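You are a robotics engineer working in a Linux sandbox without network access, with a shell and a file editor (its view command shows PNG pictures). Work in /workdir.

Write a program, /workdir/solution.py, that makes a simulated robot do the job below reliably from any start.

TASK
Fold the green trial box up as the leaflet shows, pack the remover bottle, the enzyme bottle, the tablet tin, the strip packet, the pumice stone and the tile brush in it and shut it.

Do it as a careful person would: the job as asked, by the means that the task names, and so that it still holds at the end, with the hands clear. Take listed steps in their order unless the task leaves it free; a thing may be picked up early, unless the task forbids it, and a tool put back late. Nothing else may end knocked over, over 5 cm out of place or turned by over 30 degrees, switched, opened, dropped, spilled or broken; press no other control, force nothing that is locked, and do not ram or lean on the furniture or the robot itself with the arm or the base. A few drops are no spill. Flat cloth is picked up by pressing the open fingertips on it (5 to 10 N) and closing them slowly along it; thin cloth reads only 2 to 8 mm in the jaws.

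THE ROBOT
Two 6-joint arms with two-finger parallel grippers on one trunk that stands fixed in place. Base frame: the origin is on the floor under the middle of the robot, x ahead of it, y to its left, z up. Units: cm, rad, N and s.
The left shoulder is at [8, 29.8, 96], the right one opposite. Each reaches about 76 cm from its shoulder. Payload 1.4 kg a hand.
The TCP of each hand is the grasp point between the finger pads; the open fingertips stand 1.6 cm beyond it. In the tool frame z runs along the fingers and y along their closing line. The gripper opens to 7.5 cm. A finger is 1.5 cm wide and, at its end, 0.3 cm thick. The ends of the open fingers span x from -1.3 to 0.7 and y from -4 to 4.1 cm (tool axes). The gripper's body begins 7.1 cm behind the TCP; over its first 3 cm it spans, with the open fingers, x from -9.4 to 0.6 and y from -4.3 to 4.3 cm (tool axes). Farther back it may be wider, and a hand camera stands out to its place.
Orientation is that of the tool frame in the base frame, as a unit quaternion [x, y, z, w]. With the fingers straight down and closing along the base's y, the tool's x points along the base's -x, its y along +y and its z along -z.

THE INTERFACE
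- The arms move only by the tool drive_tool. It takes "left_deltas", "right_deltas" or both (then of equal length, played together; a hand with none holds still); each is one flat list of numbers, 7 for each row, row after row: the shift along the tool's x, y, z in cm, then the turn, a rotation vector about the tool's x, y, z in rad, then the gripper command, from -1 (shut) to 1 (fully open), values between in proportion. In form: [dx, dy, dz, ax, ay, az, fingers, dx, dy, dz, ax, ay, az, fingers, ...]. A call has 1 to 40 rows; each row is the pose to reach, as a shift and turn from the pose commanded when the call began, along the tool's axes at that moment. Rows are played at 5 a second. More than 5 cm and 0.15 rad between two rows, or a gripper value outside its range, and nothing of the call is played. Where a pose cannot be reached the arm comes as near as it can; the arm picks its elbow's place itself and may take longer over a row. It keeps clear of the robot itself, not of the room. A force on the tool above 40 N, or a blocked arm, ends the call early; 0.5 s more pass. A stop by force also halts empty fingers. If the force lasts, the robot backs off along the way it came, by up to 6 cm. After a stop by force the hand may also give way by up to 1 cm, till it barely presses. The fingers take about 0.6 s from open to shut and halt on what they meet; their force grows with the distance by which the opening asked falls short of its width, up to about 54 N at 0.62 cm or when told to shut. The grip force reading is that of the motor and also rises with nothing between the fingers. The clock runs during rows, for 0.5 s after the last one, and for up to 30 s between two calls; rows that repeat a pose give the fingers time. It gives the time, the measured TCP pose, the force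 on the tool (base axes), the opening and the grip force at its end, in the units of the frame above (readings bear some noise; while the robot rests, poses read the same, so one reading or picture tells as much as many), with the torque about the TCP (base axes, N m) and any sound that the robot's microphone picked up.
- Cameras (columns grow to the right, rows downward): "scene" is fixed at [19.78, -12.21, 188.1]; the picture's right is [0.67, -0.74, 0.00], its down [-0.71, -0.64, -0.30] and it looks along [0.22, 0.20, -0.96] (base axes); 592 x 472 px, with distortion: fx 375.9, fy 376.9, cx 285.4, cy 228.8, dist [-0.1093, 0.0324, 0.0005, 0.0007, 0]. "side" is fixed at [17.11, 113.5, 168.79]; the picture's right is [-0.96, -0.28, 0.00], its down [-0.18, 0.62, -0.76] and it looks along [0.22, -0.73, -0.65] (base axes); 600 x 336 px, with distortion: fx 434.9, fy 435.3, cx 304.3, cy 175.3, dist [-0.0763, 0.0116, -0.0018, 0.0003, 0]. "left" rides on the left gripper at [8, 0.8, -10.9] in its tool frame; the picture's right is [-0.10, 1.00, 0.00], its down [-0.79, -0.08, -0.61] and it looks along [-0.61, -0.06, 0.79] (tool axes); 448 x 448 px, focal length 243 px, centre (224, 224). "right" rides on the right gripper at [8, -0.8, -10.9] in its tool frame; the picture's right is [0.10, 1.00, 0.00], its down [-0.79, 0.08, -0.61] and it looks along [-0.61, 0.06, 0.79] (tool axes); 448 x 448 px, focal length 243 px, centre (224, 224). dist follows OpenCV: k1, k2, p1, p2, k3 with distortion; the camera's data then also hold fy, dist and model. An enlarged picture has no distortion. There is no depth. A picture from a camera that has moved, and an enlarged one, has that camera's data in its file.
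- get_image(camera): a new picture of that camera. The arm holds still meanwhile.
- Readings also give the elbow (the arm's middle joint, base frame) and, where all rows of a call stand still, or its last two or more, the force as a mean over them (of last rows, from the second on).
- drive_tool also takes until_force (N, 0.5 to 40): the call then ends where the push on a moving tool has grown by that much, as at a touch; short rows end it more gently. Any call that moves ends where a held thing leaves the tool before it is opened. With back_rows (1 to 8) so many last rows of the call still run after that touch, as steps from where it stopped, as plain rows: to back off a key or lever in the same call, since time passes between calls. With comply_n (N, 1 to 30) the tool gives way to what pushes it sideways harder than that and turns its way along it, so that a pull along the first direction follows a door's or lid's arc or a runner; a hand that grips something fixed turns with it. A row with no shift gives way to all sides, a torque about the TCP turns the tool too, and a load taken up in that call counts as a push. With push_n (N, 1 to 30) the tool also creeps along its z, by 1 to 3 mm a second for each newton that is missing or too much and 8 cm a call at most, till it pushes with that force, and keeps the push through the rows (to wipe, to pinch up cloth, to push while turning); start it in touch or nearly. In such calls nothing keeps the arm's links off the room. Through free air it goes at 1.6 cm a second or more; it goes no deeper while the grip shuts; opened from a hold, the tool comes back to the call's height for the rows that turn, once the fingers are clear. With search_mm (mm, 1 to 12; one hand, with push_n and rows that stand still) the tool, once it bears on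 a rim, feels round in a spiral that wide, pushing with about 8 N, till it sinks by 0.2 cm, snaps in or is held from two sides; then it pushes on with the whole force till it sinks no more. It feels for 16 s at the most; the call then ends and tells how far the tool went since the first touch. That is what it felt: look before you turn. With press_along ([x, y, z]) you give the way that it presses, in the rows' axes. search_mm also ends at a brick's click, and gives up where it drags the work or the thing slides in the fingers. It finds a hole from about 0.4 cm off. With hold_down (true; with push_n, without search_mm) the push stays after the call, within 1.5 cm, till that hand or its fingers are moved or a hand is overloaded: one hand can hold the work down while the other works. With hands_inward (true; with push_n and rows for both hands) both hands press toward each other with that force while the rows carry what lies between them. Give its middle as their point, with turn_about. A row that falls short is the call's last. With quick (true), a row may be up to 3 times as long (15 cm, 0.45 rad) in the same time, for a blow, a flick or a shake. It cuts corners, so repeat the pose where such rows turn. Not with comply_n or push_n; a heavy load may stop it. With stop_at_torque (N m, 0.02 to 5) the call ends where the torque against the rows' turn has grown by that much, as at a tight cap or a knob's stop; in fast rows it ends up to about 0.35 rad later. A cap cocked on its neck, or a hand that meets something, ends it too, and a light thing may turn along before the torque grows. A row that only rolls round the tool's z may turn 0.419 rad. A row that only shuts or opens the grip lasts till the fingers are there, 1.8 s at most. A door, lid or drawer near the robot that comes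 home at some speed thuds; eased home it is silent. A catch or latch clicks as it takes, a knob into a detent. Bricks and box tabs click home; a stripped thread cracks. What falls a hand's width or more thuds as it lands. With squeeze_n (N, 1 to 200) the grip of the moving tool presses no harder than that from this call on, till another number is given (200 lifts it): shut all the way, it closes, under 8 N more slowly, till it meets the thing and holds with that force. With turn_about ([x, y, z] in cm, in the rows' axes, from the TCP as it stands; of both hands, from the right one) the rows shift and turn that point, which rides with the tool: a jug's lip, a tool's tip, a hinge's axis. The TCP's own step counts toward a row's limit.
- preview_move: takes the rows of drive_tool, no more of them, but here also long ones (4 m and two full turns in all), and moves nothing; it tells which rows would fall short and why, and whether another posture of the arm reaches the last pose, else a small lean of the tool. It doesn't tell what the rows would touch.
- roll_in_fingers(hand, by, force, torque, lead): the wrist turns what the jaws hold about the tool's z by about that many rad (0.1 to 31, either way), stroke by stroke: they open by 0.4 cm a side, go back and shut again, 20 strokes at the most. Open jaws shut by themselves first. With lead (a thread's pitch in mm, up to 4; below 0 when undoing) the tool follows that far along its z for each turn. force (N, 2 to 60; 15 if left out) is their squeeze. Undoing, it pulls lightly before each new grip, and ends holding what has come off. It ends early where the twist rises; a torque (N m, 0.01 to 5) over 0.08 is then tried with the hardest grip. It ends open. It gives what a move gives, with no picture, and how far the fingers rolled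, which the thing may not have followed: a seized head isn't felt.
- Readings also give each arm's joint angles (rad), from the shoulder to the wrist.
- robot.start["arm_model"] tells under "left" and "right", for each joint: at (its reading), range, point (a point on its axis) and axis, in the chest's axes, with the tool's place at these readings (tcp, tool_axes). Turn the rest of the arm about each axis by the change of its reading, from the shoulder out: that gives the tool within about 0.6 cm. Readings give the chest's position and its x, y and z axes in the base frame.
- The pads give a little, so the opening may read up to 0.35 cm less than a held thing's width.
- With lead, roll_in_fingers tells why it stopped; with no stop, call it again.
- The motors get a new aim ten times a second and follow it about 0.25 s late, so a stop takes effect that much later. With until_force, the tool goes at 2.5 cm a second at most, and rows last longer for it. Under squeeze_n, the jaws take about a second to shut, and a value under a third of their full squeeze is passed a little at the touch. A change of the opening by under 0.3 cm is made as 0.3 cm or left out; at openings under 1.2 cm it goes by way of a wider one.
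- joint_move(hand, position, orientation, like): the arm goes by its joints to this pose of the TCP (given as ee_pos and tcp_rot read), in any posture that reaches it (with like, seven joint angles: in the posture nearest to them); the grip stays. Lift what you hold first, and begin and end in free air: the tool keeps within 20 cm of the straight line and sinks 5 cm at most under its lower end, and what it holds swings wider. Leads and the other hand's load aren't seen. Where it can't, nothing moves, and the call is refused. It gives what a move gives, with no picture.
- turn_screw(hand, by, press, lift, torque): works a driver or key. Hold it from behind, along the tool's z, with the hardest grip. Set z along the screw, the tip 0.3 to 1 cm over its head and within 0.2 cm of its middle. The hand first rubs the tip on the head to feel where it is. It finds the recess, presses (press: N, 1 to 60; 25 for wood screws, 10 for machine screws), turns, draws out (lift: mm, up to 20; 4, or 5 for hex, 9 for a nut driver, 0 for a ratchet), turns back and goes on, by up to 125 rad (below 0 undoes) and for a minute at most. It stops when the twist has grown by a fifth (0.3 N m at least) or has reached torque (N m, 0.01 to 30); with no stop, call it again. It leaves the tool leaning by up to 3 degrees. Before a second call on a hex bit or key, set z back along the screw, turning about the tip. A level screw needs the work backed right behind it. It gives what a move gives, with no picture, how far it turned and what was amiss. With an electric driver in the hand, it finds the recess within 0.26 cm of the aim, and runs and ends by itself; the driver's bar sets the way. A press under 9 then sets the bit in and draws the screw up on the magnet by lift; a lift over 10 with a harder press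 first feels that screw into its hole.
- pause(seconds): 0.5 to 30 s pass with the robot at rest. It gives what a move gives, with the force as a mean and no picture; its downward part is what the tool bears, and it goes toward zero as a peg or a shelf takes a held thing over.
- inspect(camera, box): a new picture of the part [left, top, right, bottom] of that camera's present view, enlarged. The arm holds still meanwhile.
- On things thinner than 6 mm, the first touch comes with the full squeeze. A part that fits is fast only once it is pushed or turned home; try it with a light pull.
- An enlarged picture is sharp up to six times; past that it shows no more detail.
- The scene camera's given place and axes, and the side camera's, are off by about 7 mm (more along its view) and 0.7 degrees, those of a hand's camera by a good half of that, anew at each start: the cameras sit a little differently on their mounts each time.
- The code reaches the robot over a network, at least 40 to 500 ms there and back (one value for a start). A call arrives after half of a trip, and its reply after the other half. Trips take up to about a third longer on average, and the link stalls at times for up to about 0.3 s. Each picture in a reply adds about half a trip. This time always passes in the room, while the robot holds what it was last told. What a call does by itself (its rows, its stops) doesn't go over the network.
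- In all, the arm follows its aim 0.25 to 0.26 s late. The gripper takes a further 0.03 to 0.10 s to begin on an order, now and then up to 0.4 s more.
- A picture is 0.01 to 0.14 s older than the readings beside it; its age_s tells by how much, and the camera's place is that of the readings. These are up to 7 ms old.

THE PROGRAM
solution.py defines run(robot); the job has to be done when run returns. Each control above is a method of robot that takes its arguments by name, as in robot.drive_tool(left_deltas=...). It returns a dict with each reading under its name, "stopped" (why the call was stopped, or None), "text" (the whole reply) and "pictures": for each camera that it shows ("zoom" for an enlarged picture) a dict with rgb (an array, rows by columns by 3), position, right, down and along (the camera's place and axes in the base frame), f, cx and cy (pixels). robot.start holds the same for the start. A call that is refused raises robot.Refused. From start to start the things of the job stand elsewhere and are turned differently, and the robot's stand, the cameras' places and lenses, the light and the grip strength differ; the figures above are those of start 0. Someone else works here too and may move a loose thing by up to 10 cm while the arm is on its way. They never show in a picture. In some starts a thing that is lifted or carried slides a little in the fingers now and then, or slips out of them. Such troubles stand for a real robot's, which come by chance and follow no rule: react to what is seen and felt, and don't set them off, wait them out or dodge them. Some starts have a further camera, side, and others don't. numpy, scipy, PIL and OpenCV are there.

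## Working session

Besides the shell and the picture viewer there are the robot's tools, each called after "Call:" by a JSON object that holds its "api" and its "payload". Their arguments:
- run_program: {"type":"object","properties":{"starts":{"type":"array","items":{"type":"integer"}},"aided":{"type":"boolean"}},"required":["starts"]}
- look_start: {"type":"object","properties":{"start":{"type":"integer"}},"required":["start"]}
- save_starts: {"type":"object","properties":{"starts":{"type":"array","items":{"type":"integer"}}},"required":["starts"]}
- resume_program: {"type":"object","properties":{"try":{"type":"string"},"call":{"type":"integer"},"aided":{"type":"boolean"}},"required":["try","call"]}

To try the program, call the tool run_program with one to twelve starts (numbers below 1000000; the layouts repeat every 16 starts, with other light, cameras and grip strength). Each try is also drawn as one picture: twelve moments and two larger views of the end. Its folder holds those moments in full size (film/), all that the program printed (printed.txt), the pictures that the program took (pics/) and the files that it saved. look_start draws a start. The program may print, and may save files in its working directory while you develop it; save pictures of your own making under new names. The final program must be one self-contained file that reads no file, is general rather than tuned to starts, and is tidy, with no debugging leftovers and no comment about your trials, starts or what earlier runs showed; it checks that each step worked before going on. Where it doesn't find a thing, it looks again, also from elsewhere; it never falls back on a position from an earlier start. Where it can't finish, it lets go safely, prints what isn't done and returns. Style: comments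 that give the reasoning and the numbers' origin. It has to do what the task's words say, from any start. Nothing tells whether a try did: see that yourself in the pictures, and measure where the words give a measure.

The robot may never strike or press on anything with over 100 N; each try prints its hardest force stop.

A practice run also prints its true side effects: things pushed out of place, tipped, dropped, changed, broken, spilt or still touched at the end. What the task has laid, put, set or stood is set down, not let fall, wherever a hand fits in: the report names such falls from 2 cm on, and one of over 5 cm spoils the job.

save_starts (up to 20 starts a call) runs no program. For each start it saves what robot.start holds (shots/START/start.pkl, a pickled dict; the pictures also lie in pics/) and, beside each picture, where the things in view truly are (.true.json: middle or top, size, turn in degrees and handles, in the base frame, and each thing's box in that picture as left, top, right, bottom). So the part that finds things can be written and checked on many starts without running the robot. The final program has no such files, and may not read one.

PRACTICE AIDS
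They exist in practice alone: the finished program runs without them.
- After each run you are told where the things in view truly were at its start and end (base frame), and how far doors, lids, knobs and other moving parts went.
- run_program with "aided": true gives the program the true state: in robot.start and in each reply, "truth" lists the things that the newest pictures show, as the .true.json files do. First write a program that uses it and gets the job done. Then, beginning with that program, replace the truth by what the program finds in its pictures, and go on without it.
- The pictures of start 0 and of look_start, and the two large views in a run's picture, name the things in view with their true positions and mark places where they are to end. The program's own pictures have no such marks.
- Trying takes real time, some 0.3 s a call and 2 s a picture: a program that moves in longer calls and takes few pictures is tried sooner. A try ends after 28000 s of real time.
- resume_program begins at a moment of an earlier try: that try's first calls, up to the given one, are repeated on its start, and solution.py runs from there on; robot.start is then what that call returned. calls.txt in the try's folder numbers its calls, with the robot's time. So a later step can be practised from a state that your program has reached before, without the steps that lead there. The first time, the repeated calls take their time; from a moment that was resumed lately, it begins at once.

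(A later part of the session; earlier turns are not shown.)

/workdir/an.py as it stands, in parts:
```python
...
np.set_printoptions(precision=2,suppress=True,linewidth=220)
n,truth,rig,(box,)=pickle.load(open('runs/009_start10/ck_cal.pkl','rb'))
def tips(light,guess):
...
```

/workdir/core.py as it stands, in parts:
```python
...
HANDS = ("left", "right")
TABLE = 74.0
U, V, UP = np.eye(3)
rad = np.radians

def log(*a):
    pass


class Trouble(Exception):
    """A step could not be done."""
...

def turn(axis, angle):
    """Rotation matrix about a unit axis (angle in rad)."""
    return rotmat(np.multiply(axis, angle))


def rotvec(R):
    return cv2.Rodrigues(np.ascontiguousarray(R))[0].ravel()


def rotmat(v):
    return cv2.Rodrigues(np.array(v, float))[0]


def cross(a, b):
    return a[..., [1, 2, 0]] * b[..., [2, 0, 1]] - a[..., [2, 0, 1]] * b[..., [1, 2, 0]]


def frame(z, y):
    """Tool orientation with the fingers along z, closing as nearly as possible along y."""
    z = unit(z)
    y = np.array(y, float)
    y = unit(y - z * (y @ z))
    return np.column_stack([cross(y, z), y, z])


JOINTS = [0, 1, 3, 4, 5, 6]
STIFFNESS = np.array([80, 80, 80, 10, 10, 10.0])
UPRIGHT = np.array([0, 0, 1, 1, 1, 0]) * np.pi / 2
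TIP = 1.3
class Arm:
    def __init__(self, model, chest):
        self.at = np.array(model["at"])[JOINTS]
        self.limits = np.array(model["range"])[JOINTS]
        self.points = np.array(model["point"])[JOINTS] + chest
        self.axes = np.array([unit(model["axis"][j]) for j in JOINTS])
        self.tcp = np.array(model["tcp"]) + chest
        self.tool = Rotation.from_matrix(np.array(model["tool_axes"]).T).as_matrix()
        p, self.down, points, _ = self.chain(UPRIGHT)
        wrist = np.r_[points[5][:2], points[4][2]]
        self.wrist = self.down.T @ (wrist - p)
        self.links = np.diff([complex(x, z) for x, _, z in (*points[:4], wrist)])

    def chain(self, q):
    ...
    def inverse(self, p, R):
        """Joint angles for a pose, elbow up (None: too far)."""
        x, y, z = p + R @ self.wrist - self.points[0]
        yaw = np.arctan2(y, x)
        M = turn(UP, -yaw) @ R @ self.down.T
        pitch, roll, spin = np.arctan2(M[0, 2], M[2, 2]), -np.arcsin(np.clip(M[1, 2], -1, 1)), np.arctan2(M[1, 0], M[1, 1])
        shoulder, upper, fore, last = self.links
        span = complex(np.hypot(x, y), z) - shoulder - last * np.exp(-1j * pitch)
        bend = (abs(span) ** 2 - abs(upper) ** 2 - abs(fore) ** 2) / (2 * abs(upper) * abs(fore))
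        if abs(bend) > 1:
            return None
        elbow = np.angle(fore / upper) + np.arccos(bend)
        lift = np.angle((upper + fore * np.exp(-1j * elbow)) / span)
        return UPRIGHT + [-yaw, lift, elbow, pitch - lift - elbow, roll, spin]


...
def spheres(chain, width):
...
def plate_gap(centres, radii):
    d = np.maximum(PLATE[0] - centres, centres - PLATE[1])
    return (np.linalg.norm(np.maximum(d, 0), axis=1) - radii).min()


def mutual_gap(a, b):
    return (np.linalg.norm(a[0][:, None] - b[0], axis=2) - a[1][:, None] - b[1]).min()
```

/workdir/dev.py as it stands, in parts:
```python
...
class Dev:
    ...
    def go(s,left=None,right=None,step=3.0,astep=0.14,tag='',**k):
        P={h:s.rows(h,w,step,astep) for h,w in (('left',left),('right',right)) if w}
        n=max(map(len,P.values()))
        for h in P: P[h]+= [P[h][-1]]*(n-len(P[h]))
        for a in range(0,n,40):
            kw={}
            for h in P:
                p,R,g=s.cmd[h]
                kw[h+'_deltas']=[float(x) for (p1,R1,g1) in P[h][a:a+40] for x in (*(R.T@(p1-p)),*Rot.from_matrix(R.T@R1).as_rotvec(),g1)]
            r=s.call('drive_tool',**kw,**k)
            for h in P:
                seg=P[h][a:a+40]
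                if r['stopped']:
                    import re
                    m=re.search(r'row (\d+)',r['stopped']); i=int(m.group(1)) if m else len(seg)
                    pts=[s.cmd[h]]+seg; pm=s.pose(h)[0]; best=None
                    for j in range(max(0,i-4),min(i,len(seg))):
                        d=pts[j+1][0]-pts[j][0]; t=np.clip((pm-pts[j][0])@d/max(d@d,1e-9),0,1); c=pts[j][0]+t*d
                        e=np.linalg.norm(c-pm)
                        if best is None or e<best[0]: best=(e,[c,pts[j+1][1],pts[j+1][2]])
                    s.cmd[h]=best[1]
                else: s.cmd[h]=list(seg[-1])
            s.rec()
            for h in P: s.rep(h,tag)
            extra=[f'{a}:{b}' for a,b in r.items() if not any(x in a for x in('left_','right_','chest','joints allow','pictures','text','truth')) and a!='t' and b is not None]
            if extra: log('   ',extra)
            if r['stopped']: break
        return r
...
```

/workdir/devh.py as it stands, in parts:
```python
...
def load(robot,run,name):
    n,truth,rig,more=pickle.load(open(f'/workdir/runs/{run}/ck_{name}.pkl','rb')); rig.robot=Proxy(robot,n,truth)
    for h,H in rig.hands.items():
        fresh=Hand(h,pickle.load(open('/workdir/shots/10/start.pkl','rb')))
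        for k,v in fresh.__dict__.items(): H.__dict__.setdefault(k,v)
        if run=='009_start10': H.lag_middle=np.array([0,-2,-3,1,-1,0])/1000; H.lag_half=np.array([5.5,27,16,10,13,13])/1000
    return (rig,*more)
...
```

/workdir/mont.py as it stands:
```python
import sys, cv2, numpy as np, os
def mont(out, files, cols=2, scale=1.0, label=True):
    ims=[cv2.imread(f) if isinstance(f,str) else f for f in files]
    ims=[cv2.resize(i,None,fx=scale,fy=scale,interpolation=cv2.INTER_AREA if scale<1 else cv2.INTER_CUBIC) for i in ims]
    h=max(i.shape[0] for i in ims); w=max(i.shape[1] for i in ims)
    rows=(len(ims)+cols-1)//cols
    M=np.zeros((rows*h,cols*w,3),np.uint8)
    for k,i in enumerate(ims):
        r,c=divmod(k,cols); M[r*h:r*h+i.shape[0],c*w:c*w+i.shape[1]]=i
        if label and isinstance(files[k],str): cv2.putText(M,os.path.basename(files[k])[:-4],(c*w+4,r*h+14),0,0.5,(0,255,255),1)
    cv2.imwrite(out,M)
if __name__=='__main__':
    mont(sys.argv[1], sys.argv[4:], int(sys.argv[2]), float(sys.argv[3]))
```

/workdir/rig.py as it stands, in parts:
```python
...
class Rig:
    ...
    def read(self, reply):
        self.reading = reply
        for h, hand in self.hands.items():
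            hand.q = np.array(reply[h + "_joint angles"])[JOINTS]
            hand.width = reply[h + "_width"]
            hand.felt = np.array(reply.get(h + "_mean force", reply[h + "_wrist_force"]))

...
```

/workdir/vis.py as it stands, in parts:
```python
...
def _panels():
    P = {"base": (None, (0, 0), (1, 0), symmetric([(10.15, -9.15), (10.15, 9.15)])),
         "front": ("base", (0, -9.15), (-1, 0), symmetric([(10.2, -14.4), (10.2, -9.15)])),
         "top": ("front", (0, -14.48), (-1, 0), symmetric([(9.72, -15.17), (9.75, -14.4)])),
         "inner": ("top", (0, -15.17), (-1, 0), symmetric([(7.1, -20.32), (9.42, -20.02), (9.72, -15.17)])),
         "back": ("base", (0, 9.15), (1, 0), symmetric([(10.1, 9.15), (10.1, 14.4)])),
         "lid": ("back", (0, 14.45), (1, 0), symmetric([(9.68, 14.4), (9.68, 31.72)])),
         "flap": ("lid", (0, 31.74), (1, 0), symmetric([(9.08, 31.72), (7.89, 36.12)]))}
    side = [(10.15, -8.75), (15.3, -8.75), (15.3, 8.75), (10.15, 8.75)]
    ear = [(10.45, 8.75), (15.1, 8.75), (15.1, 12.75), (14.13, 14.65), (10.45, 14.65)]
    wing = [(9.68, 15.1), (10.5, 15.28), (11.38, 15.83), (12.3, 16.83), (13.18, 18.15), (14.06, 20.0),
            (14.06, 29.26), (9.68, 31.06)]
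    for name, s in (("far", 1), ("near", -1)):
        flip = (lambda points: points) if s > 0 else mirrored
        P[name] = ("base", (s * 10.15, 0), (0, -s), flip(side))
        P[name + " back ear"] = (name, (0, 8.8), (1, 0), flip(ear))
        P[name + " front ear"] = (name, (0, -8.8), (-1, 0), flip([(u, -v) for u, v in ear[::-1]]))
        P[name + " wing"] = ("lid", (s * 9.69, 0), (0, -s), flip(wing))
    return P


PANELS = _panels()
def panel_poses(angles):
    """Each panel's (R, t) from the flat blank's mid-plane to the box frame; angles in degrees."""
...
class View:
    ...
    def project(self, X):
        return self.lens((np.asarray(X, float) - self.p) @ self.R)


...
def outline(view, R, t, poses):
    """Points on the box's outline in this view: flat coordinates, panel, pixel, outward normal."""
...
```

View /workdir/start0/pics/000_scene.png

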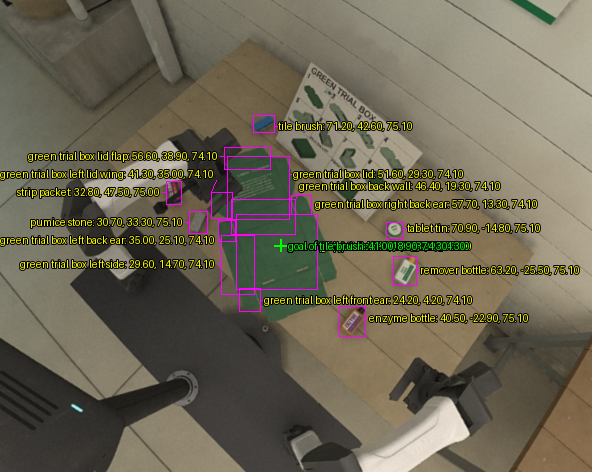

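```bash
cd /workdir && python3 - <<'E'
import pickle,numpy as np
np.set_printoptions(precision=3,suppress=True,linewidth=200)
s=pickle.load(open('shots/10/start.pkl','rb'))
for h in ('left','right'):
    m=s['arm_model'][h]
    for k,v in m.items(): print(h,k,np.array(v).tolist())
print(s.keys())
E
ls runs; cat body.py
```

```text
left at [-0.66323, 0.08657, 0.0, 1.65265, 1.41145, 1.5783, -0.64944]
left range [[-2.58309, 3.01942], [-1.53589, 2.05949], [0.0, 0.0], [0.03491, 3.05433], [-1.53589, 1.53589], [0.03491, 3.10669], [-2.05949, 2.05949]]
left point [[6.0, 30.0, -4.09], [7.58, 31.23, 0.0], [7.58, 31.23, 0.0], [9.37, 32.63, 26.3], [29.2, 48.12, 28.11], [32.26, 50.52, 20.68], [29.11, 48.08, 17.18]]
left axis [[0.0, 0.0, -1.0], [-0.6156, 0.788, 0.0], [0.0, 0.0, 0.0], [-0.6156, 0.788, 0.0], [-0.6156, 0.788, 0.0], [0.788, 0.6156, -0.009], [0.0117, -0.0004, 0.9999]]
left slides [False, False, False, False, False, False, False]
left tcp [24.55, 48.03, 4.13]
left tool_axes [[-0.9998, -0.0138, 0.0117], [-0.0138, 0.9999, 0.0006], [-0.0117, 0.0004, -0.9999]]
right at [0.56793, 0.31119, 0.0, 1.44827, 1.38178, 1.57289, 0.54856]
right range [[-2.58309, 3.01942], [-1.53589, 2.05949], [0.0, 0.0], [0.03491, 3.05433], [-1.53589, 1.53589], [0.03491, 3.10669], [-2.05949, 2.05949]]
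right point [[6.0, -30.0, -4.09], [7.68, -28.92, 0.0], [7.68, -28.92, 0.0], [14.5, -24.57, 25.13], [35.74, -11.02, 26.43], [39.07, -8.9, 19.03], [35.74, -11.03, 15.5]]
right axis [[0.0, 0.0, 1.0], [-0.5379, 0.843, 0.0], [0.0, 0.0, 0.0], [-0.5379, 0.843, 0.0], [-0.5379, 0.843, 0.0], [-0.843, -0.5379, -0.0003], [0.0014, -0.0017, -1.0]]
right slides [False, False, False, False, False, False, False]
right tcp [31.36, -11.14, 2.4]
right tool_axes [[-0.9998, -0.0194, -0.0014], [-0.0194, 0.9998, -0.0017], [0.0014, -0.0017, -1.0]]
dict_keys(['stopped', 'text', 't', 'left_ee_pos', 'left_tcp_rot', 'left_wrist_force', 'left_moment', 'left_width', 'left_gripper_force', 'left_joint angles', 'left_elbow', 'right_ee_pos', 'right_tcp_rot', 'right_wrist_force', 'right_moment', 'right_width', 'right_gripper_force', 'right_joint angles', 'right_elbow', 'chest position', 'chest axes', 'pictures', 'arm_model'])
002_start11
003_start10
004_start11
005_start4
006_start4
007_start11
008_start7
008_start9
009_start10
010_start10
011_start10
012_start10
013_start10
014_start10
015_start10
016_start10
017_start10
018_start10
019_start10
020_start10
021_start10
022_start10
023_start10
import pickle,re
from rig import *
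np.set_printoptions(precision=2,suppress=True,linewidth=220)
D=pickle.load(open('runs/022_start10/probe.pkl','rb')); L=Hand('left',pickle.load(open('shots/10/start.pkl','rb')))
S=[];FREE=[]
from collections import Counter
c=Counter()
for Q,t in D:
    m=re.search(r'\(row (\d+): ([^;]*); short by ([\d.]+) cm and ([\d.]+)',t)
    c[m.group(2) if m else t[:40]]+=1
    if not m: FREE.append(Q[-1]); continue
    k=int(m.group(1))-1
    if 'body' in m.group(2) and k>0 and float(m.group(4))<.03:
        p,R=L.pose(Q[k]); q,_=L.solve(p+[float(m.group(3)),0,0],R,Q[k]); S.append(q)
print(c,len(S),len(FREE))
def cloud(q):
    p,R,pts,ax=L.chain(q); return p,R,pts
def dist(P,b):
    lo=np.array([-20,-b[3],b[1]]);hi=np.array([b[0],b[3],b[2]])
    d=np.maximum(lo-P,P-hi); return np.linalg.norm(np.maximum(d,0),axis=1)+np.minimum(d.max(1),0)
C=[cloud(q) for q in S]
def gaps(x,c):
    p,R,pts=c; b=x[:4]
    seg=lambda a,b_,n=6: np.linspace(a,b_,n)
    T=lambda P: np.array(P)@R.T+p
    parts=[(T(seg([x[4],0.8,x[5]],[x[6],0.8,x[7]])),x[8]),                       # camera + stalk
           (T([[xx,yy,zz] for xx in np.linspace(x[9],x[10],4) for yy in np.linspace(-x[11],x[11],3) for zz in np.linspace(x[12],x[13],2)]),x[14]),
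           (T(seg([-4.4,0,-11],[-4.4,0,-17])),x[15]),
           (seg(pts[4],pts[3]),x[16]),(seg(pts[3],pts[2],12),x[17]),
           (T([[xx,s*yy,zz] for s in(1,-1) for xx,yy,zz in((0,4,1.3),(0,5,-2.5),(0,6,-6),(-3.5,4.5,-2.5),(-7,5,-6))]),x[18])]
    return np.array([dist(P,b).min()-r for P,r in parts])
x0=np.array([12.5,85,91,42, 8.5,-11.5,0,-16,2.5, -8.5,-.3,3.5,-8,-10,1.5, 4,4,4,1.])
f=least_squares(lambda x:np.r_[[gaps(x,c).min() for c in C],(x-x0)*.15],x0,loss='soft_l1',f_scale=.3)
print(f.x); G=np.array([gaps(f.x,c) for c in C]); print(np.bincount(G.argmin(1)),np.percentile(G.min(1),[0,2,10,50,90,98,100]))
for c,g,q in zip(C,G,S):
    if abs(g.min())>1: print(g,c[0],q)
print('free',np.sort([gaps(f.x,cloud(q)).min() for q in FREE])[:6])
```

```bash
cd /workdir && ls v; ls runs/019_start10 runs/019_start10/film | head -50; ls runs/002_start11 runs/002_start11/pics | head -40; cat shots/10/pics/*scene*.true.json | head -c 5000
```

```text
b.png
rect.png
sc0.png
sc1.png
sc2.png
sc3.png
tleft7.png
tleft9.png
tright7.png
tright9.png
runs/019_start10:
calls.txt
film
film.png
log.txt
pics
printed.txt
solution.py

runs/019_start10/film:
00_226s.png
01_239s.png
02_239s.png
03_269s.png
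04_300s.png
05_300s.png
06_336s.png
07_336s.png
08_371s.png
09_401s.png
10_401s.png
11_404s.png
runs/002_start11:
calls.txt
film
film.png
pics
printed.txt
solution.py
z0.png
z1.png
z10.png
z2.png
z3.png
z4.png
z5.png
z6.png
z7.png
z8.png
z9.png

runs/002_start11/pics:
000_left.json
000_left.png
000_right.json
000_right.png
000_scene.json
000_scene.png
000_side.json
000_side.png
001_zoom.json
001_zoom.png
002_zoom.json
002_zoom.png
003_zoom.json
003_zoom.png
004_zoom.json
004_zoom.png
005_zoom.json
005_zoom.png
006_zoom.json
006_zoom.png
{"time_s": 0.0, "things": [{"name": "green trial box", "centre": [35.3, -3.2, 74.1], "size": [20.3, 18.3, 0.3], "yaw": -3.0, "tilt": 0, "foot_top_z": [74.0, 74.3], "box": [206, 146, 320, 255]}, {"name": "remover bottle", "centre": [20.6, -25.1, 75.1], "size": [9.0, 4.2, 2.3], "yaw": 98.0, "tilt": 0, "foot_top_z": [74.0, 76.3], "box": [351, 137, 377, 175]}, {"name": "green trial box inside", "top": [35.3, -3.0, 74.3], "size": [17.6, 14.6], "yaw": -3.0}, {"name": "enzyme bottle", "centre": [29.5, -32.4, 75.1], "size": [9.0, 4.2, 2.3], "yaw": 48.0, "tilt": 0, "foot_top_z": [74.0, 76.3], "box": [329, 102, 367, 126]}, {"name": "tablet tin", "centre": [58.4, -28.1, 75.1], "size": [5.2, 5.2, 2.3], "yaw": 80.0, "tilt": 0, "foot_top_z": [74.0, 76.3], "box": [231, 59, 247, 66]}, {"name": "strip packet", "centre": [35.9, 50.6, 75.0], "size": [8.5, 3.4, 2.0], "yaw": 174.0, "tilt": 0, "foot_top_z": [74.0, 76.0], "box": [113, 374, 148, 402]}, {"name": "pumice stone", "centre": [30.2, 43.3, 75.1], "size": [6.5, 3.4, 2.2], "yaw": 57.0, "tilt": 0, "foot_top_z": [74.0, 76.2], "box": [150, 367, 183, 393]}, {"name": "tile brush", "centre": [49.2, 33.8, 75.1], "size": [7.2, 2.8, 2.3], "yaw": 117.0, "tilt": 0, "foot_top_z": [74.0, 76.3], "box": [114, 280, 132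, 313]}, {"name": "green trial box front wall", "centre": [34.6, -15.0, 74.1], "moves": "turns", "axis": [-1.0, 0.06, 0.0], "pivot": [34.8, -12.3, 74.1], "now": -0.0, "shut_open": [90.0, 0.0], "box": [252, 132, 332, 194]}, {"name": "green trial box wall top", "centre": [34.4, -18.0, 74.1], "moves": "turns", "axis": [-1.0, 0.06, 0.0], "pivot": [34.4, -17.6, 74.1], "now": -0.0, "shut_open": [90.0, 0.0], "box": [268, 132, 332, 176]}, {"name": "green trial box left front ear", "centre": [21.8, -14.1, 74.1], "handles": [[22.7, -16.5, 74.1]], "moves": "turns", "axis": [-1.0, 0.06, 0.0], "pivot": [21.9, -11.2, 74.1], "now": -0.0, "shut_open": [90.0, 0.0], "box": [319, 177, 346, 206]}, {"name": "green trial box inner wall", "centre": [34.3, -20.9, 74.1], "handles": [[34.1, -22.7, 74.1]], "moves": "turns", "axis": [-1.0, 0.06, 0.0], "pivot": [34.4, -18.3, 74.1], "now": -0.0, "shut_open": [90.0, 0.0], "box": [288, 129, 344, 174]}, {"name": "green trial box left side", "centre": [22.5, -2.4, 74.1], "moves": "turns", "axis": [0.06, 1.0, 0.0], "pivot": [25.2, -2.6, 74.1], "now": 0.0, "shut_open": [90.0, 0.0], "box": [275, 195, 337, 267]}, {"name": "green trial box right front ear", "centre": [47.4, -15.6, 74.1], "handles": [[46.8, -17.9, 74.1]], "moves": "turns", "axis": [-1.0, 0.06, 0.0], "pivot": [47.6, -12.7, 74.1], "now": -0.0, "shut_open": [90.0, 0.0], "box": [235, 133, 253, 146]}, {"name": "green trial box right side", "centre": [48.1, -3.9, 74.1], "moves": "turns", "axis": [-0.06, -1.0, 0.0], "pivot": [45.4, -3.8, 74.1], "now": 0.0, "shut_open": [90.0, 0.0], "box": [189, 136, 251, 204]}, {"name": "green trial box back wall", "centre": [36.0, 8.6, 74.1], "moves": "turns", "axis": [1.0, -0.06, 0.0], "pivot": [35.8, 6.0, 74.1], "now": -0.0, "shut_open": [90.0, 0.0], "box": [192,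 204, 274, 273]}]}
```

```bash
cd /workdir && python3 mont.py v/a.png 4 0.6 runs/002_start11/z*.png
```

```text
(no output)
```

View /workdir/v/a.png

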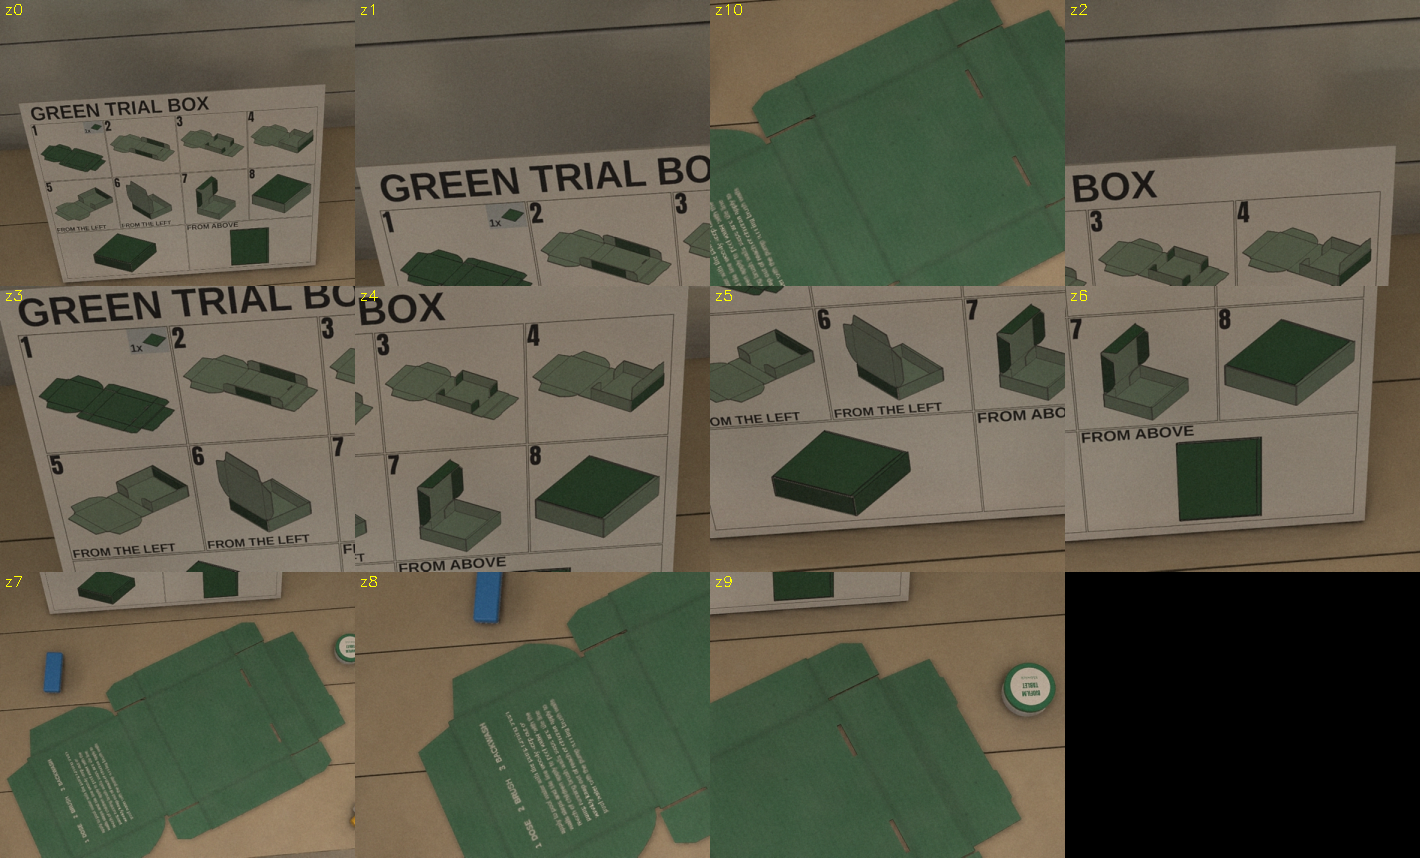

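```bash
cd /workdir && mkdir -p old && cp rig.py fold.py devh.py old/ && python3 - <<'E'
import re,pickle,numpy as np
s=open('core.py').read()
s=s.replace("p, self.down, points, _ = self.chain(UPRIGHT)","p, self.down, points, axes = self.chain(UPRIGHT)\n        self.senses = np.sign((axes * [UP, V, V, V, U, UP]).sum(1))")
s=s.replace("return UPRIGHT + [-yaw, lift, elbow, pitch - lift - elbow, roll, spin]","return UPRIGHT + self.senses * [yaw, lift, elbow, pitch - lift - elbow, roll, spin]")
open('core.py','w').write(s)
from core import *
S=pickle.load(open('shots/10/start.pkl','rb'))
rng=np.random.default_rng(0)
for h in HANDS:
    A=Arm(S['arm_model'][h],np.array(S['chest position'])); e=[]
    for k in range(300):
        q=rng.uniform([-1,-.3,.5,-1,.6,-2],[1,1.2,2.3,1.4,2.6,2]); p,R,_,_=A.chain(q); r=A.inverse(p,R)
        e.append(np.abs(r-q).max() if r is not None else 9)
    print(h,A.senses,np.percentile(e,[50,90,99]))
# convert old checkpoint into plain state
import rig
n,truth,g,more=pickle.load(open('runs/009_start10/ck_cal.pkl','rb'))
st=dict(n=n,truth=truth,box=(*more[0].p[:2],more[0].yaw),angles={},hands={h:dict(error=H.error,q=H.q,sent=H.sent,way=H.way,goal=H.goal,grip=H.grip,force=H.force,width=H.width,lag_middle=np.array([0,-2,-3,1,-1,0])/1000,lag_half=np.array([5.5,27,16,10,13,13])/1000) for h,H in g.hands.items()},fixed={c:(v.p,v.R) for c,v in g.fixed.items()},start=10,extra={})
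pickle.dump(st,open('runs/009_start10/st_cal.pkl','wb')); print(st['box'],st['hands']['left'])
E
```

```text
left [-1.  1.  1.  1.  1.  1.] [2.59602910e-04 6.84195675e-04 6.28265922e+00]
right [ 1.  1.  1.  1. -1. -1.] [0.00016533 0.00031062 0.00057138]
(np.float64(35.87461948900525), np.float64(-2.9221757608747834), np.float64(-0.05858359102452633)) {'error': array([ 8.27018646e-03,  1.56914781e-02,  8.28608827e-03,  3.25690055e-02,
        1.01272390e-02,  3.43177936e-02, -1.57288271e-03, -1.61469079e-02,
       -3.41486639e-04,  1.85484763e+00,  4.02506311e-01, -3.38700168e-01,
        7.85620737e-01, -3.30322384e-01, -6.44631964e-01, -2.15172571e-03,
       -3.35271543e-03, -2.24596148e-03]), 'q': array([-0.808,  0.075,  1.583,  1.309,  1.559,  0.002]), 'sent': array([-0.80650418,  0.07229983,  1.581     ,  1.3158033 ,  1.54989792,
        0.0139963 ]), 'way': array([-1., -1., -1.,  1., -1.,  1.]), 'goal': array([-0.8 ,  0.1 ,  1.6 ,  1.3 ,  1.57,  0.  ]), 'grip': 1.0, 'force': array([0., 0., 0.]), 'width': 7.5, 'lag_middle': array([ 0.   , -0.002, -0.003,  0.001, -0.001,  0.   ]), 'lag_half': array([0.0055, 0.027 , 0.016 , 0.01  , 0.013 , 0.013 ])}
```

```bash
cd /workdir && python3 - <<'E'
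s=open('core.py').read()
s=s.replace("return UPRIGHT + self.senses * [yaw, lift, elbow, pitch - lift - elbow, roll, spin]","return wrap(UPRIGHT + self.senses * [yaw, lift, elbow, pitch - lift - elbow, roll, spin])")
s=s.replace("def turn(axis","def wrap(angle):\n    return (angle + np.pi) % (2 * np.pi) - np.pi\n\n\ndef turn(axis")
s=s.replace("def log(*a):\n    pass\n","LOG = [lambda *a: None]\n\n\ndef log(*a):\n    LOG[0](*a)\n")
open('core.py','w').write(s)
old=open('old/rig.py').read()
i,j=old.index('def find_blank'),old.index('PARK =')
open('calib.py','w').write('from rig import *\n\n\n'+old[i:j])
E
cat > rig.py <<'E'
from vis import *

NO_FORCE = np.zeros(3)
PARK = np.array([-0.8, 0.1, 1.6, 1.3, 1.57, 0.0])


class Hand(Arm):
    def __init__(self, name, start):
        super().__init__(start["arm_model"][name], np.array(start["chest position"]))
        self.name = name
        self.side = 1 if name == "left" else -1
        self.lag_middle = np.array([0, -2, -3, 1, 0, 0]) / 1000
        self.lag_half = np.array([5.5, 27, 16, 11, 13, 13]) / 1000
        self.backlash = np.array([3, 1, 0.5, 1, 2, 1.5]) / 1000
        self.way = np.zeros(6)
        self.q = np.array(start[name + "_joint angles"])[JOINTS]
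        self.goal, self.sent = self.q.copy(), self.q.copy()
        self.opening = self.width = start[name + "_width"]
        self.force = NO_FORCE
        self.set_error(np.zeros(18))
        view = View(start["pictures"][name])
        R = Rotation.from_quat(start[name + "_tcp_rot"]).as_matrix()
        self.mount = R.T @ (view.p - start[name + "_ee_pos"]), R.T @ view.R
        self.shots = []

    def set_error(self, x):
        self.error = np.array(x)
        self.base_turn, self.camera_turn = rotmat(x[6:9]), rotmat(x[15:18])
        self.base_shift = self.points[0] - self.base_turn @ self.points[0] + x[9:12]

    def true_chain(self, q):
        p, R, points, axes = self.chain(q + self.error[:6])
        B = self.base_turn
        return B @ p + self.base_shift, B @ R, points @ B.T + self.base_shift, axes @ B.T

    def pose(self, q):
        return self.true_chain(q)[:2]

    def ik(self, p, R):
        q = self.inverse(self.base_turn.T @ (p - self.base_shift), self.base_turn.T @ R)
        return None if q is None else q - self.error[:6]

    def links_now(self):
        return self.q - self.way * self.backlash

    def now(self):
        return self.pose(self.links_now())

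    def camera(self, q):
        p, R = self.pose(q)
        return p + R @ (self.mount[0] + self.error[12:15]), R @ self.mount[1] @ self.camera_turn

    def push(self, q, force):
        """How far the joints' aims must lie beyond q for the fingertips to exert this force."""
        if not force.any():
            return 0.0
        p, R, points, axes = self.true_chain(q)
        return cross(axes, p + TIP * R[:, 2] - points) @ force / 100 / STIFFNESS

    def body(self, q, width):
        return spheres(self.true_chain(q), width)

    def slack(self, q, width):
        """Room (cm) that the controller has left: to the chest plate, and to the joints' stops at 20 cm a radian."""
        stops = np.minimum(q - self.limits[:, 0], self.limits[:, 1] - q).min() - 0.03
        return min(20 * stops, plate_gap(*spheres(self.chain(q), width)) - 0.9)


class Frame:
    """Axes that lie on the table."""

    def __init__(self, x=0.0, y=0.0, yaw=0.0):
        self.place(x, y, yaw)

    def place(self, x, y, yaw):
        self.p, self.yaw, self.R = np.array([x, y, TABLE]), yaw, turn(UP, yaw)

    def at(self, *place):
        return self.p + self.R @ np.array(place, float)

    def local(self, points):
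        return (points - self.p) @ self.R


def panel_cloud(outline, spacing=0.9):
    polygon = np.array(outline, np.float32)
    lo, hi = polygon.min(0), polygon.max(0)
    grid = [(u, v) for u in np.linspace(lo[0], hi[0], int((hi[0] - lo[0]) / spacing) + 2)
            for v in np.linspace(lo[1], hi[1], int((hi[1] - lo[1]) / spacing) + 2)]
    return np.array([(u, v, 0) for u, v in grid if cv2.pointPolygonTest(polygon, (float(u), float(v)), True) > -0.2])


PANEL_CLOUDS = {name: panel_cloud(panel[3]) for name, panel in PANELS.items()}


class Box(Frame):
    def __init__(self, x, y, yaw, angles={}):
        super().__init__(x, y, yaw)
        self.angles = dict(angles)

    def seen_from(self, view):
        return view.R.T @ self.R, view.R.T @ (self.p - view.p)

    def cloud(self, names=PANELS):
        poses = panel_poses(self.angles)
        return np.vstack([PANEL_CLOUDS[n] @ poses[n][0].T + poses[n][1] for n in names]) @ self.R.T + self.p


class To:
    """A waypoint: where a point of the tool is to be, the tool's orientation, its opening and the force it exerts."""

    def __init__(self, hand, place, R, point, width, force, rows):
        self.hand, self.place, self.R, self.point = hand, place, R, point
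        self.width, self.force, self.rows = width, force, rows

    def joints(self):
        return self.hand.ik(self.place - self.R @ self.point, self.R)


def tip_corners(width):
    return np.array([(x, s * (width / 2 + t), TIP) for x in (-0.85, 0.65) for t in (0, 0.3) for s in (1, -1)])


def lowest(R, width):
    """The fingertip's corner that is nearest the table, in the tool frame."""
    C = tip_corners(width)
    return C[np.argmin(C @ R[2])]


class Finger:
    """A point of a hand, steered in a frame on the table."""

    def __init__(self, hand, frame, R, width=0.0, point=None):
        self.hand, self.frame, self.R, self.width = hand, frame, R, width
        self.point = lowest(R, width) if point is None else np.array(point, float)
        self.level = 0.0

    def to(self, place, force=NO_FORCE, rows=1, R=None, width=None, point=None):
        F = self.frame
        return To(self.hand, F.at(*place) + self.level * UP, F.R @ (self.R if R is None else R),
                  self.point if point is None else np.array(point, float), self.width if width is None else width,
                  F.R @ np.array(force, float), rows)

    def where(self, point=None):
        p, R = self.hand.now()
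        return self.frame.local(p + R @ (self.point if point is None else point)) - self.level * UP


class Cloud:
    def __init__(self, *parts):
        self.tree = cKDTree(np.vstack([*parts, [0, 0, -1000]]))

    def gap(self, centres, radii):
        return (self.tree.query(centres, distance_upper_bound=12)[0] - radii).min()


class Rig:
    def __init__(self, robot):
        self.robot = robot
        self.hands = {h: Hand(h, robot.start) for h in HANDS}
        self.left, self.right = self.hands["left"], self.hands["right"]
        self.left.other, self.right.other = self.right, self.left
        self.fixed = {c: View(p) for c, p in robot.start["pictures"].items() if c not in HANDS}
        self.box, self.obstacles = None, {}

    def read(self, reply):
        self.reply = reply
        for h, hand in self.hands.items():
            hand.q = np.array(reply[h + "_joint angles"])[JOINTS]
            hand.width = reply[h + "_width"]
            hand.felt = np.array(reply.get(h + "_mean force", reply[h + "_wrist_force"]))

    def pause(self, seconds):
        self.read(self.robot.pause(seconds=seconds))

    def play(self, paths, rest=2, **options):
        """paths: hand -> rows of (joint angles, opening, force)."""
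        count = max(map(len, paths.values())) + rest
        rows = {}
        for hand, path in paths.items():
            last, way = hand.goal, hand.way
            rows[hand] = [(hand.sent, hand.opening, hand.goal, hand.way, hand.force)]
            for q, width, force in path + [path[-1]] * (count - len(path)):
                way = np.clip(way + (q - last) / 0.002, -1, 1)
                sent = q + hand.lag_middle + way * (hand.lag_half + hand.backlash) + hand.push(q, force)
                rows[hand].append((np.clip(sent, hand.limits[:, 0] + 0.005, hand.limits[:, 1] - 0.005), width, q, way, force))
                last = q
        fine = {hand: [] for hand in rows}
        for k in range(count):
            parts = 1
            for hand, r in rows.items():
                (p0, R0), (p1, R1) = hand.chain(r[k][0])[:2], hand.chain(r[k + 1][0])[:2]
                parts = max(parts, int(max(np.linalg.norm(p1 - p0) / 4.6, np.linalg.norm(rotvec(R0.T @ R1)) / 0.14)) + 1)
            for hand, r in rows.items():
                fine[hand] += [tuple(a + (b - a) * i / parts for a, b in zip(r[k], r[k + 1])) for i in range(1, parts + 1)]
        for first in range(0, len(fine[hand]), 40):
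            deltas = {}
            for hand, r in fine.items():
                p0, R0 = hand.chain(hand.sent)[:2]
                flat = []
                for row in r[first:first + 40]:
                    p, R = hand.chain(row[0])[:2]
                    flat += [*(R0.T @ (p - p0)), *rotvec(R0.T @ R), np.clip(row[1] / 3.75 - 1, -1, 1)]
                deltas[hand.name + "_deltas"] = [float(x) for x in flat]
            reply = self.robot.drive_tool(**deltas, **options)
            self.read(reply)
            short = [f"{k}: {v}" for k, v in reply.items() if "out of reach" in k]
            for hand, r in fine.items():
                hand.sent, hand.opening, hand.goal, hand.way, hand.force = r[first:first + 40][-1]
            if reply["stopped"] or short:
                log("STOP", reply["stopped"], short)
                if reply["stopped"]:
                    for hand in fine:
                        hand.sent, hand.goal, hand.force = hand.q.copy(), hand.q.copy(), NO_FORCE
                raise Trouble(reply["stopped"] or "a pose was out of reach")

    def line(self, hand, waypoints, speed):
        (p, R), width, force, point, rows = hand.pose(hand.goal), hand.opening, hand.force, waypoints[0].point, []
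        place = p + R @ point
        for w in waypoints:
            spin = rotvec(R.T @ w.R)
            n = max(w.rows, int(np.ceil(max(np.linalg.norm(w.place - place), 12 * np.linalg.norm(spin)) / (speed / 5) - 1e-6)))
            for t in np.arange(1, n + 1) / n:
                r = R @ rotmat(t * spin)
                q = hand.ik(place + t * (w.place - place) - r @ (point + t * (w.point - point)), r)
                if q is None or (q < hand.limits[:, 0] - 0.05).any() or (q > hand.limits[:, 1] + 0.05).any():
                    raise Trouble(f"the {hand.name} arm can't reach {np.round(w.place, 1)}")
                rows.append((q, width + t * (w.width - width), force + t * (w.force - force)))
            place, R, width, force, point = w.place, w.R, w.width, w.force, w.point
        return rows

    def move(self, *waypoints, speed=8.0, **options):
        """Straight lines through the waypoints of one or both hands; speed in cm/s."""
        ways = {}
        for w in waypoints:
            ways.setdefault(w.hand, []).append(w)
        self.play({hand: self.line(hand, w, speed) for hand, w in ways.items()}, **options)

    def swing(self, hand, stops, width):
        """Move in joint space through free air."""
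        path, last = [], hand.goal
        for q in stops:
            n = int(np.max(np.abs(q - last) / [.07, .07, .08, .11, .11, .12])) + 1
            steps = np.arange(1, n + 1) / n
            if q is stops[-1]:
                steps = 1 - (1 - np.arange(1, n + 4) / (n + 3)) ** 1.5
            path += [(last + t * (q - last), width, NO_FORCE) for t in steps]
            last = q
        self.play({hand: path}, rest=3)

    def surroundings(self, box=True):
        return Cloud(*self.obstacles.values(), *([self.box.cloud()] if box and self.box else []))

    def margin(self, waypoints, cloud, others=()):
        """The least room (cm) that these waypoints leave to stops, plate, obstacles and the other arm."""
        least = 9.0
        for w in waypoints:
            q = w.joints()
            if q is None:
                return -99.0
            body = w.hand.body(q, w.width)
            least = min(least, w.hand.slack(q, w.width), w.hand.slack(q + w.hand.push(q, w.force), w.width),
                        cloud.gap(*body) - 0.5, *(mutual_gap(body, other) - 1.5 for other in others))
            if least < -3:
                break
        return least

    def travel(self, hand, q, width=None):
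        """Swing to q by the first of several routes that keeps clear of everything."""
        width = hand.opening if width is None else width
        wide = max(width, hand.opening)
        cloud, other = self.surroundings(), hand.other.body(hand.other.q, hand.other.opening)

        def gaps(q):
            centres, radii = body = hand.body(q, wide)
            return np.array([cloud.gap(*body), (centres[:, 2] - radii).min() - TABLE, mutual_gap(body, other) - 1, hand.slack(q, wide) + 1.5])

        ends = [(end, np.minimum(gaps(end) - 0.3, 2.0)) for end in (hand.goal, q)]

        def shortfall(stops, enough):
            worst = 0.0
            for a, b in zip([hand.goal] + stops, stops):
                for t in np.linspace(0, 1, int(np.abs(b - a).max() / 0.05) + 2)[1:]:
                    at = a + t * (b - a)
                    need = np.minimum(*(least + 5 * np.abs(at - end).max() for end, least in ends))
                    worst = max(worst, (np.minimum(need, 2.0) - gaps(at)).max())
                    if worst > enough:
                        return worst
            return worst

        def lifted(q, height, back):
            p, R = hand.pose(q)
            above = hand.ik(p + height * UP - back * R[:, 2], R)
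            return [] if above is None else [np.clip(above, hand.limits[:, 0] + 0.06, hand.limits[:, 1] - 0.06)]

        def routes():
            yield []
            rng = np.random.default_rng(0)
            high = (hand.goal + q) / 2 * [1, 0, 0, 0, 0.5, 1] + [0, 0.05, 1.5, 1.0, 0.785, 0]
            for middle in [[], [high]] + [[high + rng.normal(0, [.4, .2, .3, .4, .3, .3])] for _ in range(25)]:
                for height, back in ((3, 3), (8, 0), (2, 8), (15, 0)):
                    yield lifted(hand.goal, height, back) + middle + lifted(q, height, back)

        best = 1e9, None
        for via in routes():
            best = min(best, (shortfall(via + [q], best[0]), via + [q]), key=lambda b: b[0])
            if best[0] <= 0:
                break
        log("   travel", hand.name, q, "vias", len(best[1]) - 1, "short", round(best[0], 1))
        if best[0] > 2.0:
            raise Trouble(f"the {hand.name} arm has no free way")
        self.swing(hand, best[1], width)

    def go(self, waypoint):
        q = waypoint.joints()
        if q is None or waypoint.hand.slack(q, waypoint.width) < -1:
            raise Trouble(f"the {waypoint.hand.name} arm can't reach {np.round(waypoint.place, 1)}")
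        self.travel(waypoint.hand, q, waypoint.width)

    def park(self, hand):
        self.travel(hand, PARK)

    def look(self, camera, box=None):
        reply = self.robot.get_image(camera=camera) if box is None else self.robot.inspect(camera=camera, box=[int(b) for b in box])
        view = View(next(iter(reply["pictures"].values())))
        if camera in HANDS:
            view.q = self.hands[camera].links_now()
            view.p, view.R = self.hands[camera].camera(view.q)
        else:
            view.p, view.R = self.fixed[camera].p, self.fixed[camera].R
        view.camera = camera
        return view

    def zoom(self, camera, points, margin=6):
        whole = self.fixed[camera]
        px = whole.project(points)
        size = np.array(whole.rgb.shape[1::-1])
        return self.look(camera, [*np.clip(px.min(0) - margin, 0, size - 20), *np.clip(px.max(0) + margin, 20, size)])
E
cat > devh.py <<'E'
"""development harness: logging, truth, checkpoints"""
import numpy as np, pickle, sys, cv2, time, traceback
import core
np.set_printoptions(precision=2,suppress=True,linewidth=220)
FILE=open('log.txt','w')
def say(*a): print(*a,file=FILE,flush=True)
core.LOG[0]=say
from calib import *
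SH={'left side':'near','right side':'far','left back ear':'near back ear','right back ear':'far back ear','left front ear':'near front ear','right front ear':'far front ear',
    'front wall':'front','wall top':'top','inner wall':'inner','back wall':'back','lid':'lid','lid flap':'flap','left lid wing':'near wing','right lid wing':'far wing'}
def short(n): return n.replace('near ','n').replace('far ','f').replace('back ear','BE').replace('front ear','FE')
class Proxy:
    def __init__(s,robot,n=0,truth=None):
        s.r=robot; s.n=n; s.start=robot.start; s.Refused=robot.Refused; s.truth=truth or {}; s.note(robot.start)
    def note(s,r):
        for t in r.get('truth',[]) or []:
            n=t['name'].replace('green trial box ',''); s.truth[SH.get(n,n)]=dict(t,seen=s.n)
    def __getattr__(s,name):
        def f(**k):
            s.n+=1; r=getattr(s.r,name)(**k); s.note(r)
            x=[f'{a}:{b}' for a,b in r.items() if not any(w in a for w in('left_','right_','chest','joints allow','pictures','text','truth','taken','times','stop','out of reach')) and a!='t' and b is not None]
            if x: say('   #',s.n,x)
            return r
        return f
    def state(s):
        b=s.truth.get('green trial box')
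        if not b: return ''
        return f"[{s.n}] "+' '.join(f"{short(n)}={t['now']:.0f}"+('' if t['seen']>=s.n-2 else '?') for n,t in sorted(s.truth.items()) if 'now' in t and abs(t['now'])>=2)+f" box {b['centre']} {b['yaw']} t{b['tilt']}"
KEYS='error q sent way goal opening force width lag_middle lag_half'.split()
def save(name,rig,**extra):
    P=rig.robot; b=rig.box
    pickle.dump(dict(n=P.n,truth=P.truth,box=(*b.p[:2],b.yaw),angles=b.angles,hands={h:{k:getattr(H,k) for k in KEYS} for h,H in rig.hands.items()},
        fixed={c:(v.p,v.R) for c,v in rig.fixed.items()},start=rig.start_no,extra=extra,obstacles=rig.obstacles,bias=getattr(rig,'bias',None)),open(f'st_{name}.pkl','wb')); say('CHECKPOINT',name,P.n)
def leaflet(x,y,yaw=0):
    a,b=np.meshgrid(np.arange(-22.5,23,1.),np.arange(0,31.5,1.))
    return np.stack([b.ravel()*np.sin(rad(32)),a.ravel(),b.ravel()*np.cos(rad(32))],1)@turn(UP,yaw).T+[x,y,TABLE]
def item_cloud(t):
    s=np.array(t['size']); g=np.stack(np.meshgrid(*[np.linspace(-a/2,a/2,int(a)+2) for a in s]),-1).reshape(-1,3)
    return g@turn(UP,rad(t['yaw'])).T+t['centre']
ITEMN=['remover bottle','enzyme bottle','tablet tin','strip packet','pumice stone','tile brush']
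def load(robot,run,name):
    st=pickle.load(open(f'/workdir/runs/{run}/st_{name}.pkl','rb'))
    class S: start=pickle.load(open(f'/workdir/shots/{st["start"]}/start.pkl','rb'))
    rig=Rig(S); rig.start_no=st['start']; rig.robot=Proxy(robot,st['n'],st['truth']) if robot else None; rig.box=Box(*st['box'],st['angles']); rig.extra=st['extra']
    for h,H in rig.hands.items():
        d=st['hands'][h]
        if 'grip' in d: d['opening']=(d.pop('grip')+1)*3.75
        H.__dict__.update(d); H.set_error(d['error'])
    for c,(p,R) in st['fixed'].items(): rig.fixed[c].p,rig.fixed[c].R=p,R
    rig.obstacles=st.get('obstacles') or {'leaflet':leaflet(54.5,3.6),**{n:item_cloud(st['truth'][n]) for n in ITEMN}}
    t=st['truth']['green trial box']
    rig.bias=st.get('bias')
    if rig.bias is None: rig.bias=np.array(st['box'])-[*t['centre'][:2],rad(t['yaw'])]
    return rig
def sync(rig,cams=('scene',),pose=True):
    """take the box's state from the truth (aided runs only)"""
    for c in cams: rig.look(c)
    T=rig.robot.truth; t=T['green trial box']
    if pose: rig.box.place(*(np.array([*t['centre'][:2],rad(t['yaw'])])+rig.bias))
    rig.box.angles={n:T[n]['now'] for n in PANELS if n in T and 'now' in T[n]}
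def keep(view,name,box=None,rig=None):
    im=view.rgb[:,:,::-1].copy(); im=np.clip(im*(110/np.median(im)),0,255).astype(np.uint8)
    pickle.dump((view,box,rig.robot.truth if rig else None,{h:(H.q,H.width) for h,H in rig.hands.items()} if rig else None),open(name+'.pkl','wb'))
    if box is not None:
        for x in outline(view,*box.seen_from(view),panel_poses(box.angles))[2]: cv2.circle(im,tuple(np.round(x).astype(int)),1,(0,0,255),-1)
    cv2.imwrite(name+'.png',im)
def shot(rig,name,c=(0,0,3),half=16,cams=('side',),box=None):
    for cam in cams:
        if cam in HANDS: v=rig.look(cam)
        else: v=rig.zoom(cam,rig.box.at(*c)+half*np.array([[1,0,0],[-1,0,0],[0,1,0],[0,-1,0],[0,0,.5]]),0)
        keep(v,f'{name}_{cam}',box,rig)
    say(name,rig.robot.state())
def hush(): core.LOG[0]=lambda *a: say(*a) if a and a[0]=='STOP' else None
def guard(f):
    def run(robot):
        try: f(robot)
        except Exception: say(traceback.format_exc()[-700:])
    return run
E
python3 -c "
import os; os.chdir('/tmp'); import sys; sys.path.insert(0,'/workdir')
from devh import *
r=load(None,'009_start10','cal'); print(r.bias,list(r.fixed), r.left.now()[0], r.right.now()[0])"
```

```text
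[ 0.57  0.28 -0.01] ['scene', 'side'] [ 27.32  50.24 101.08] [ 26.22 -50.65  99.86]
```

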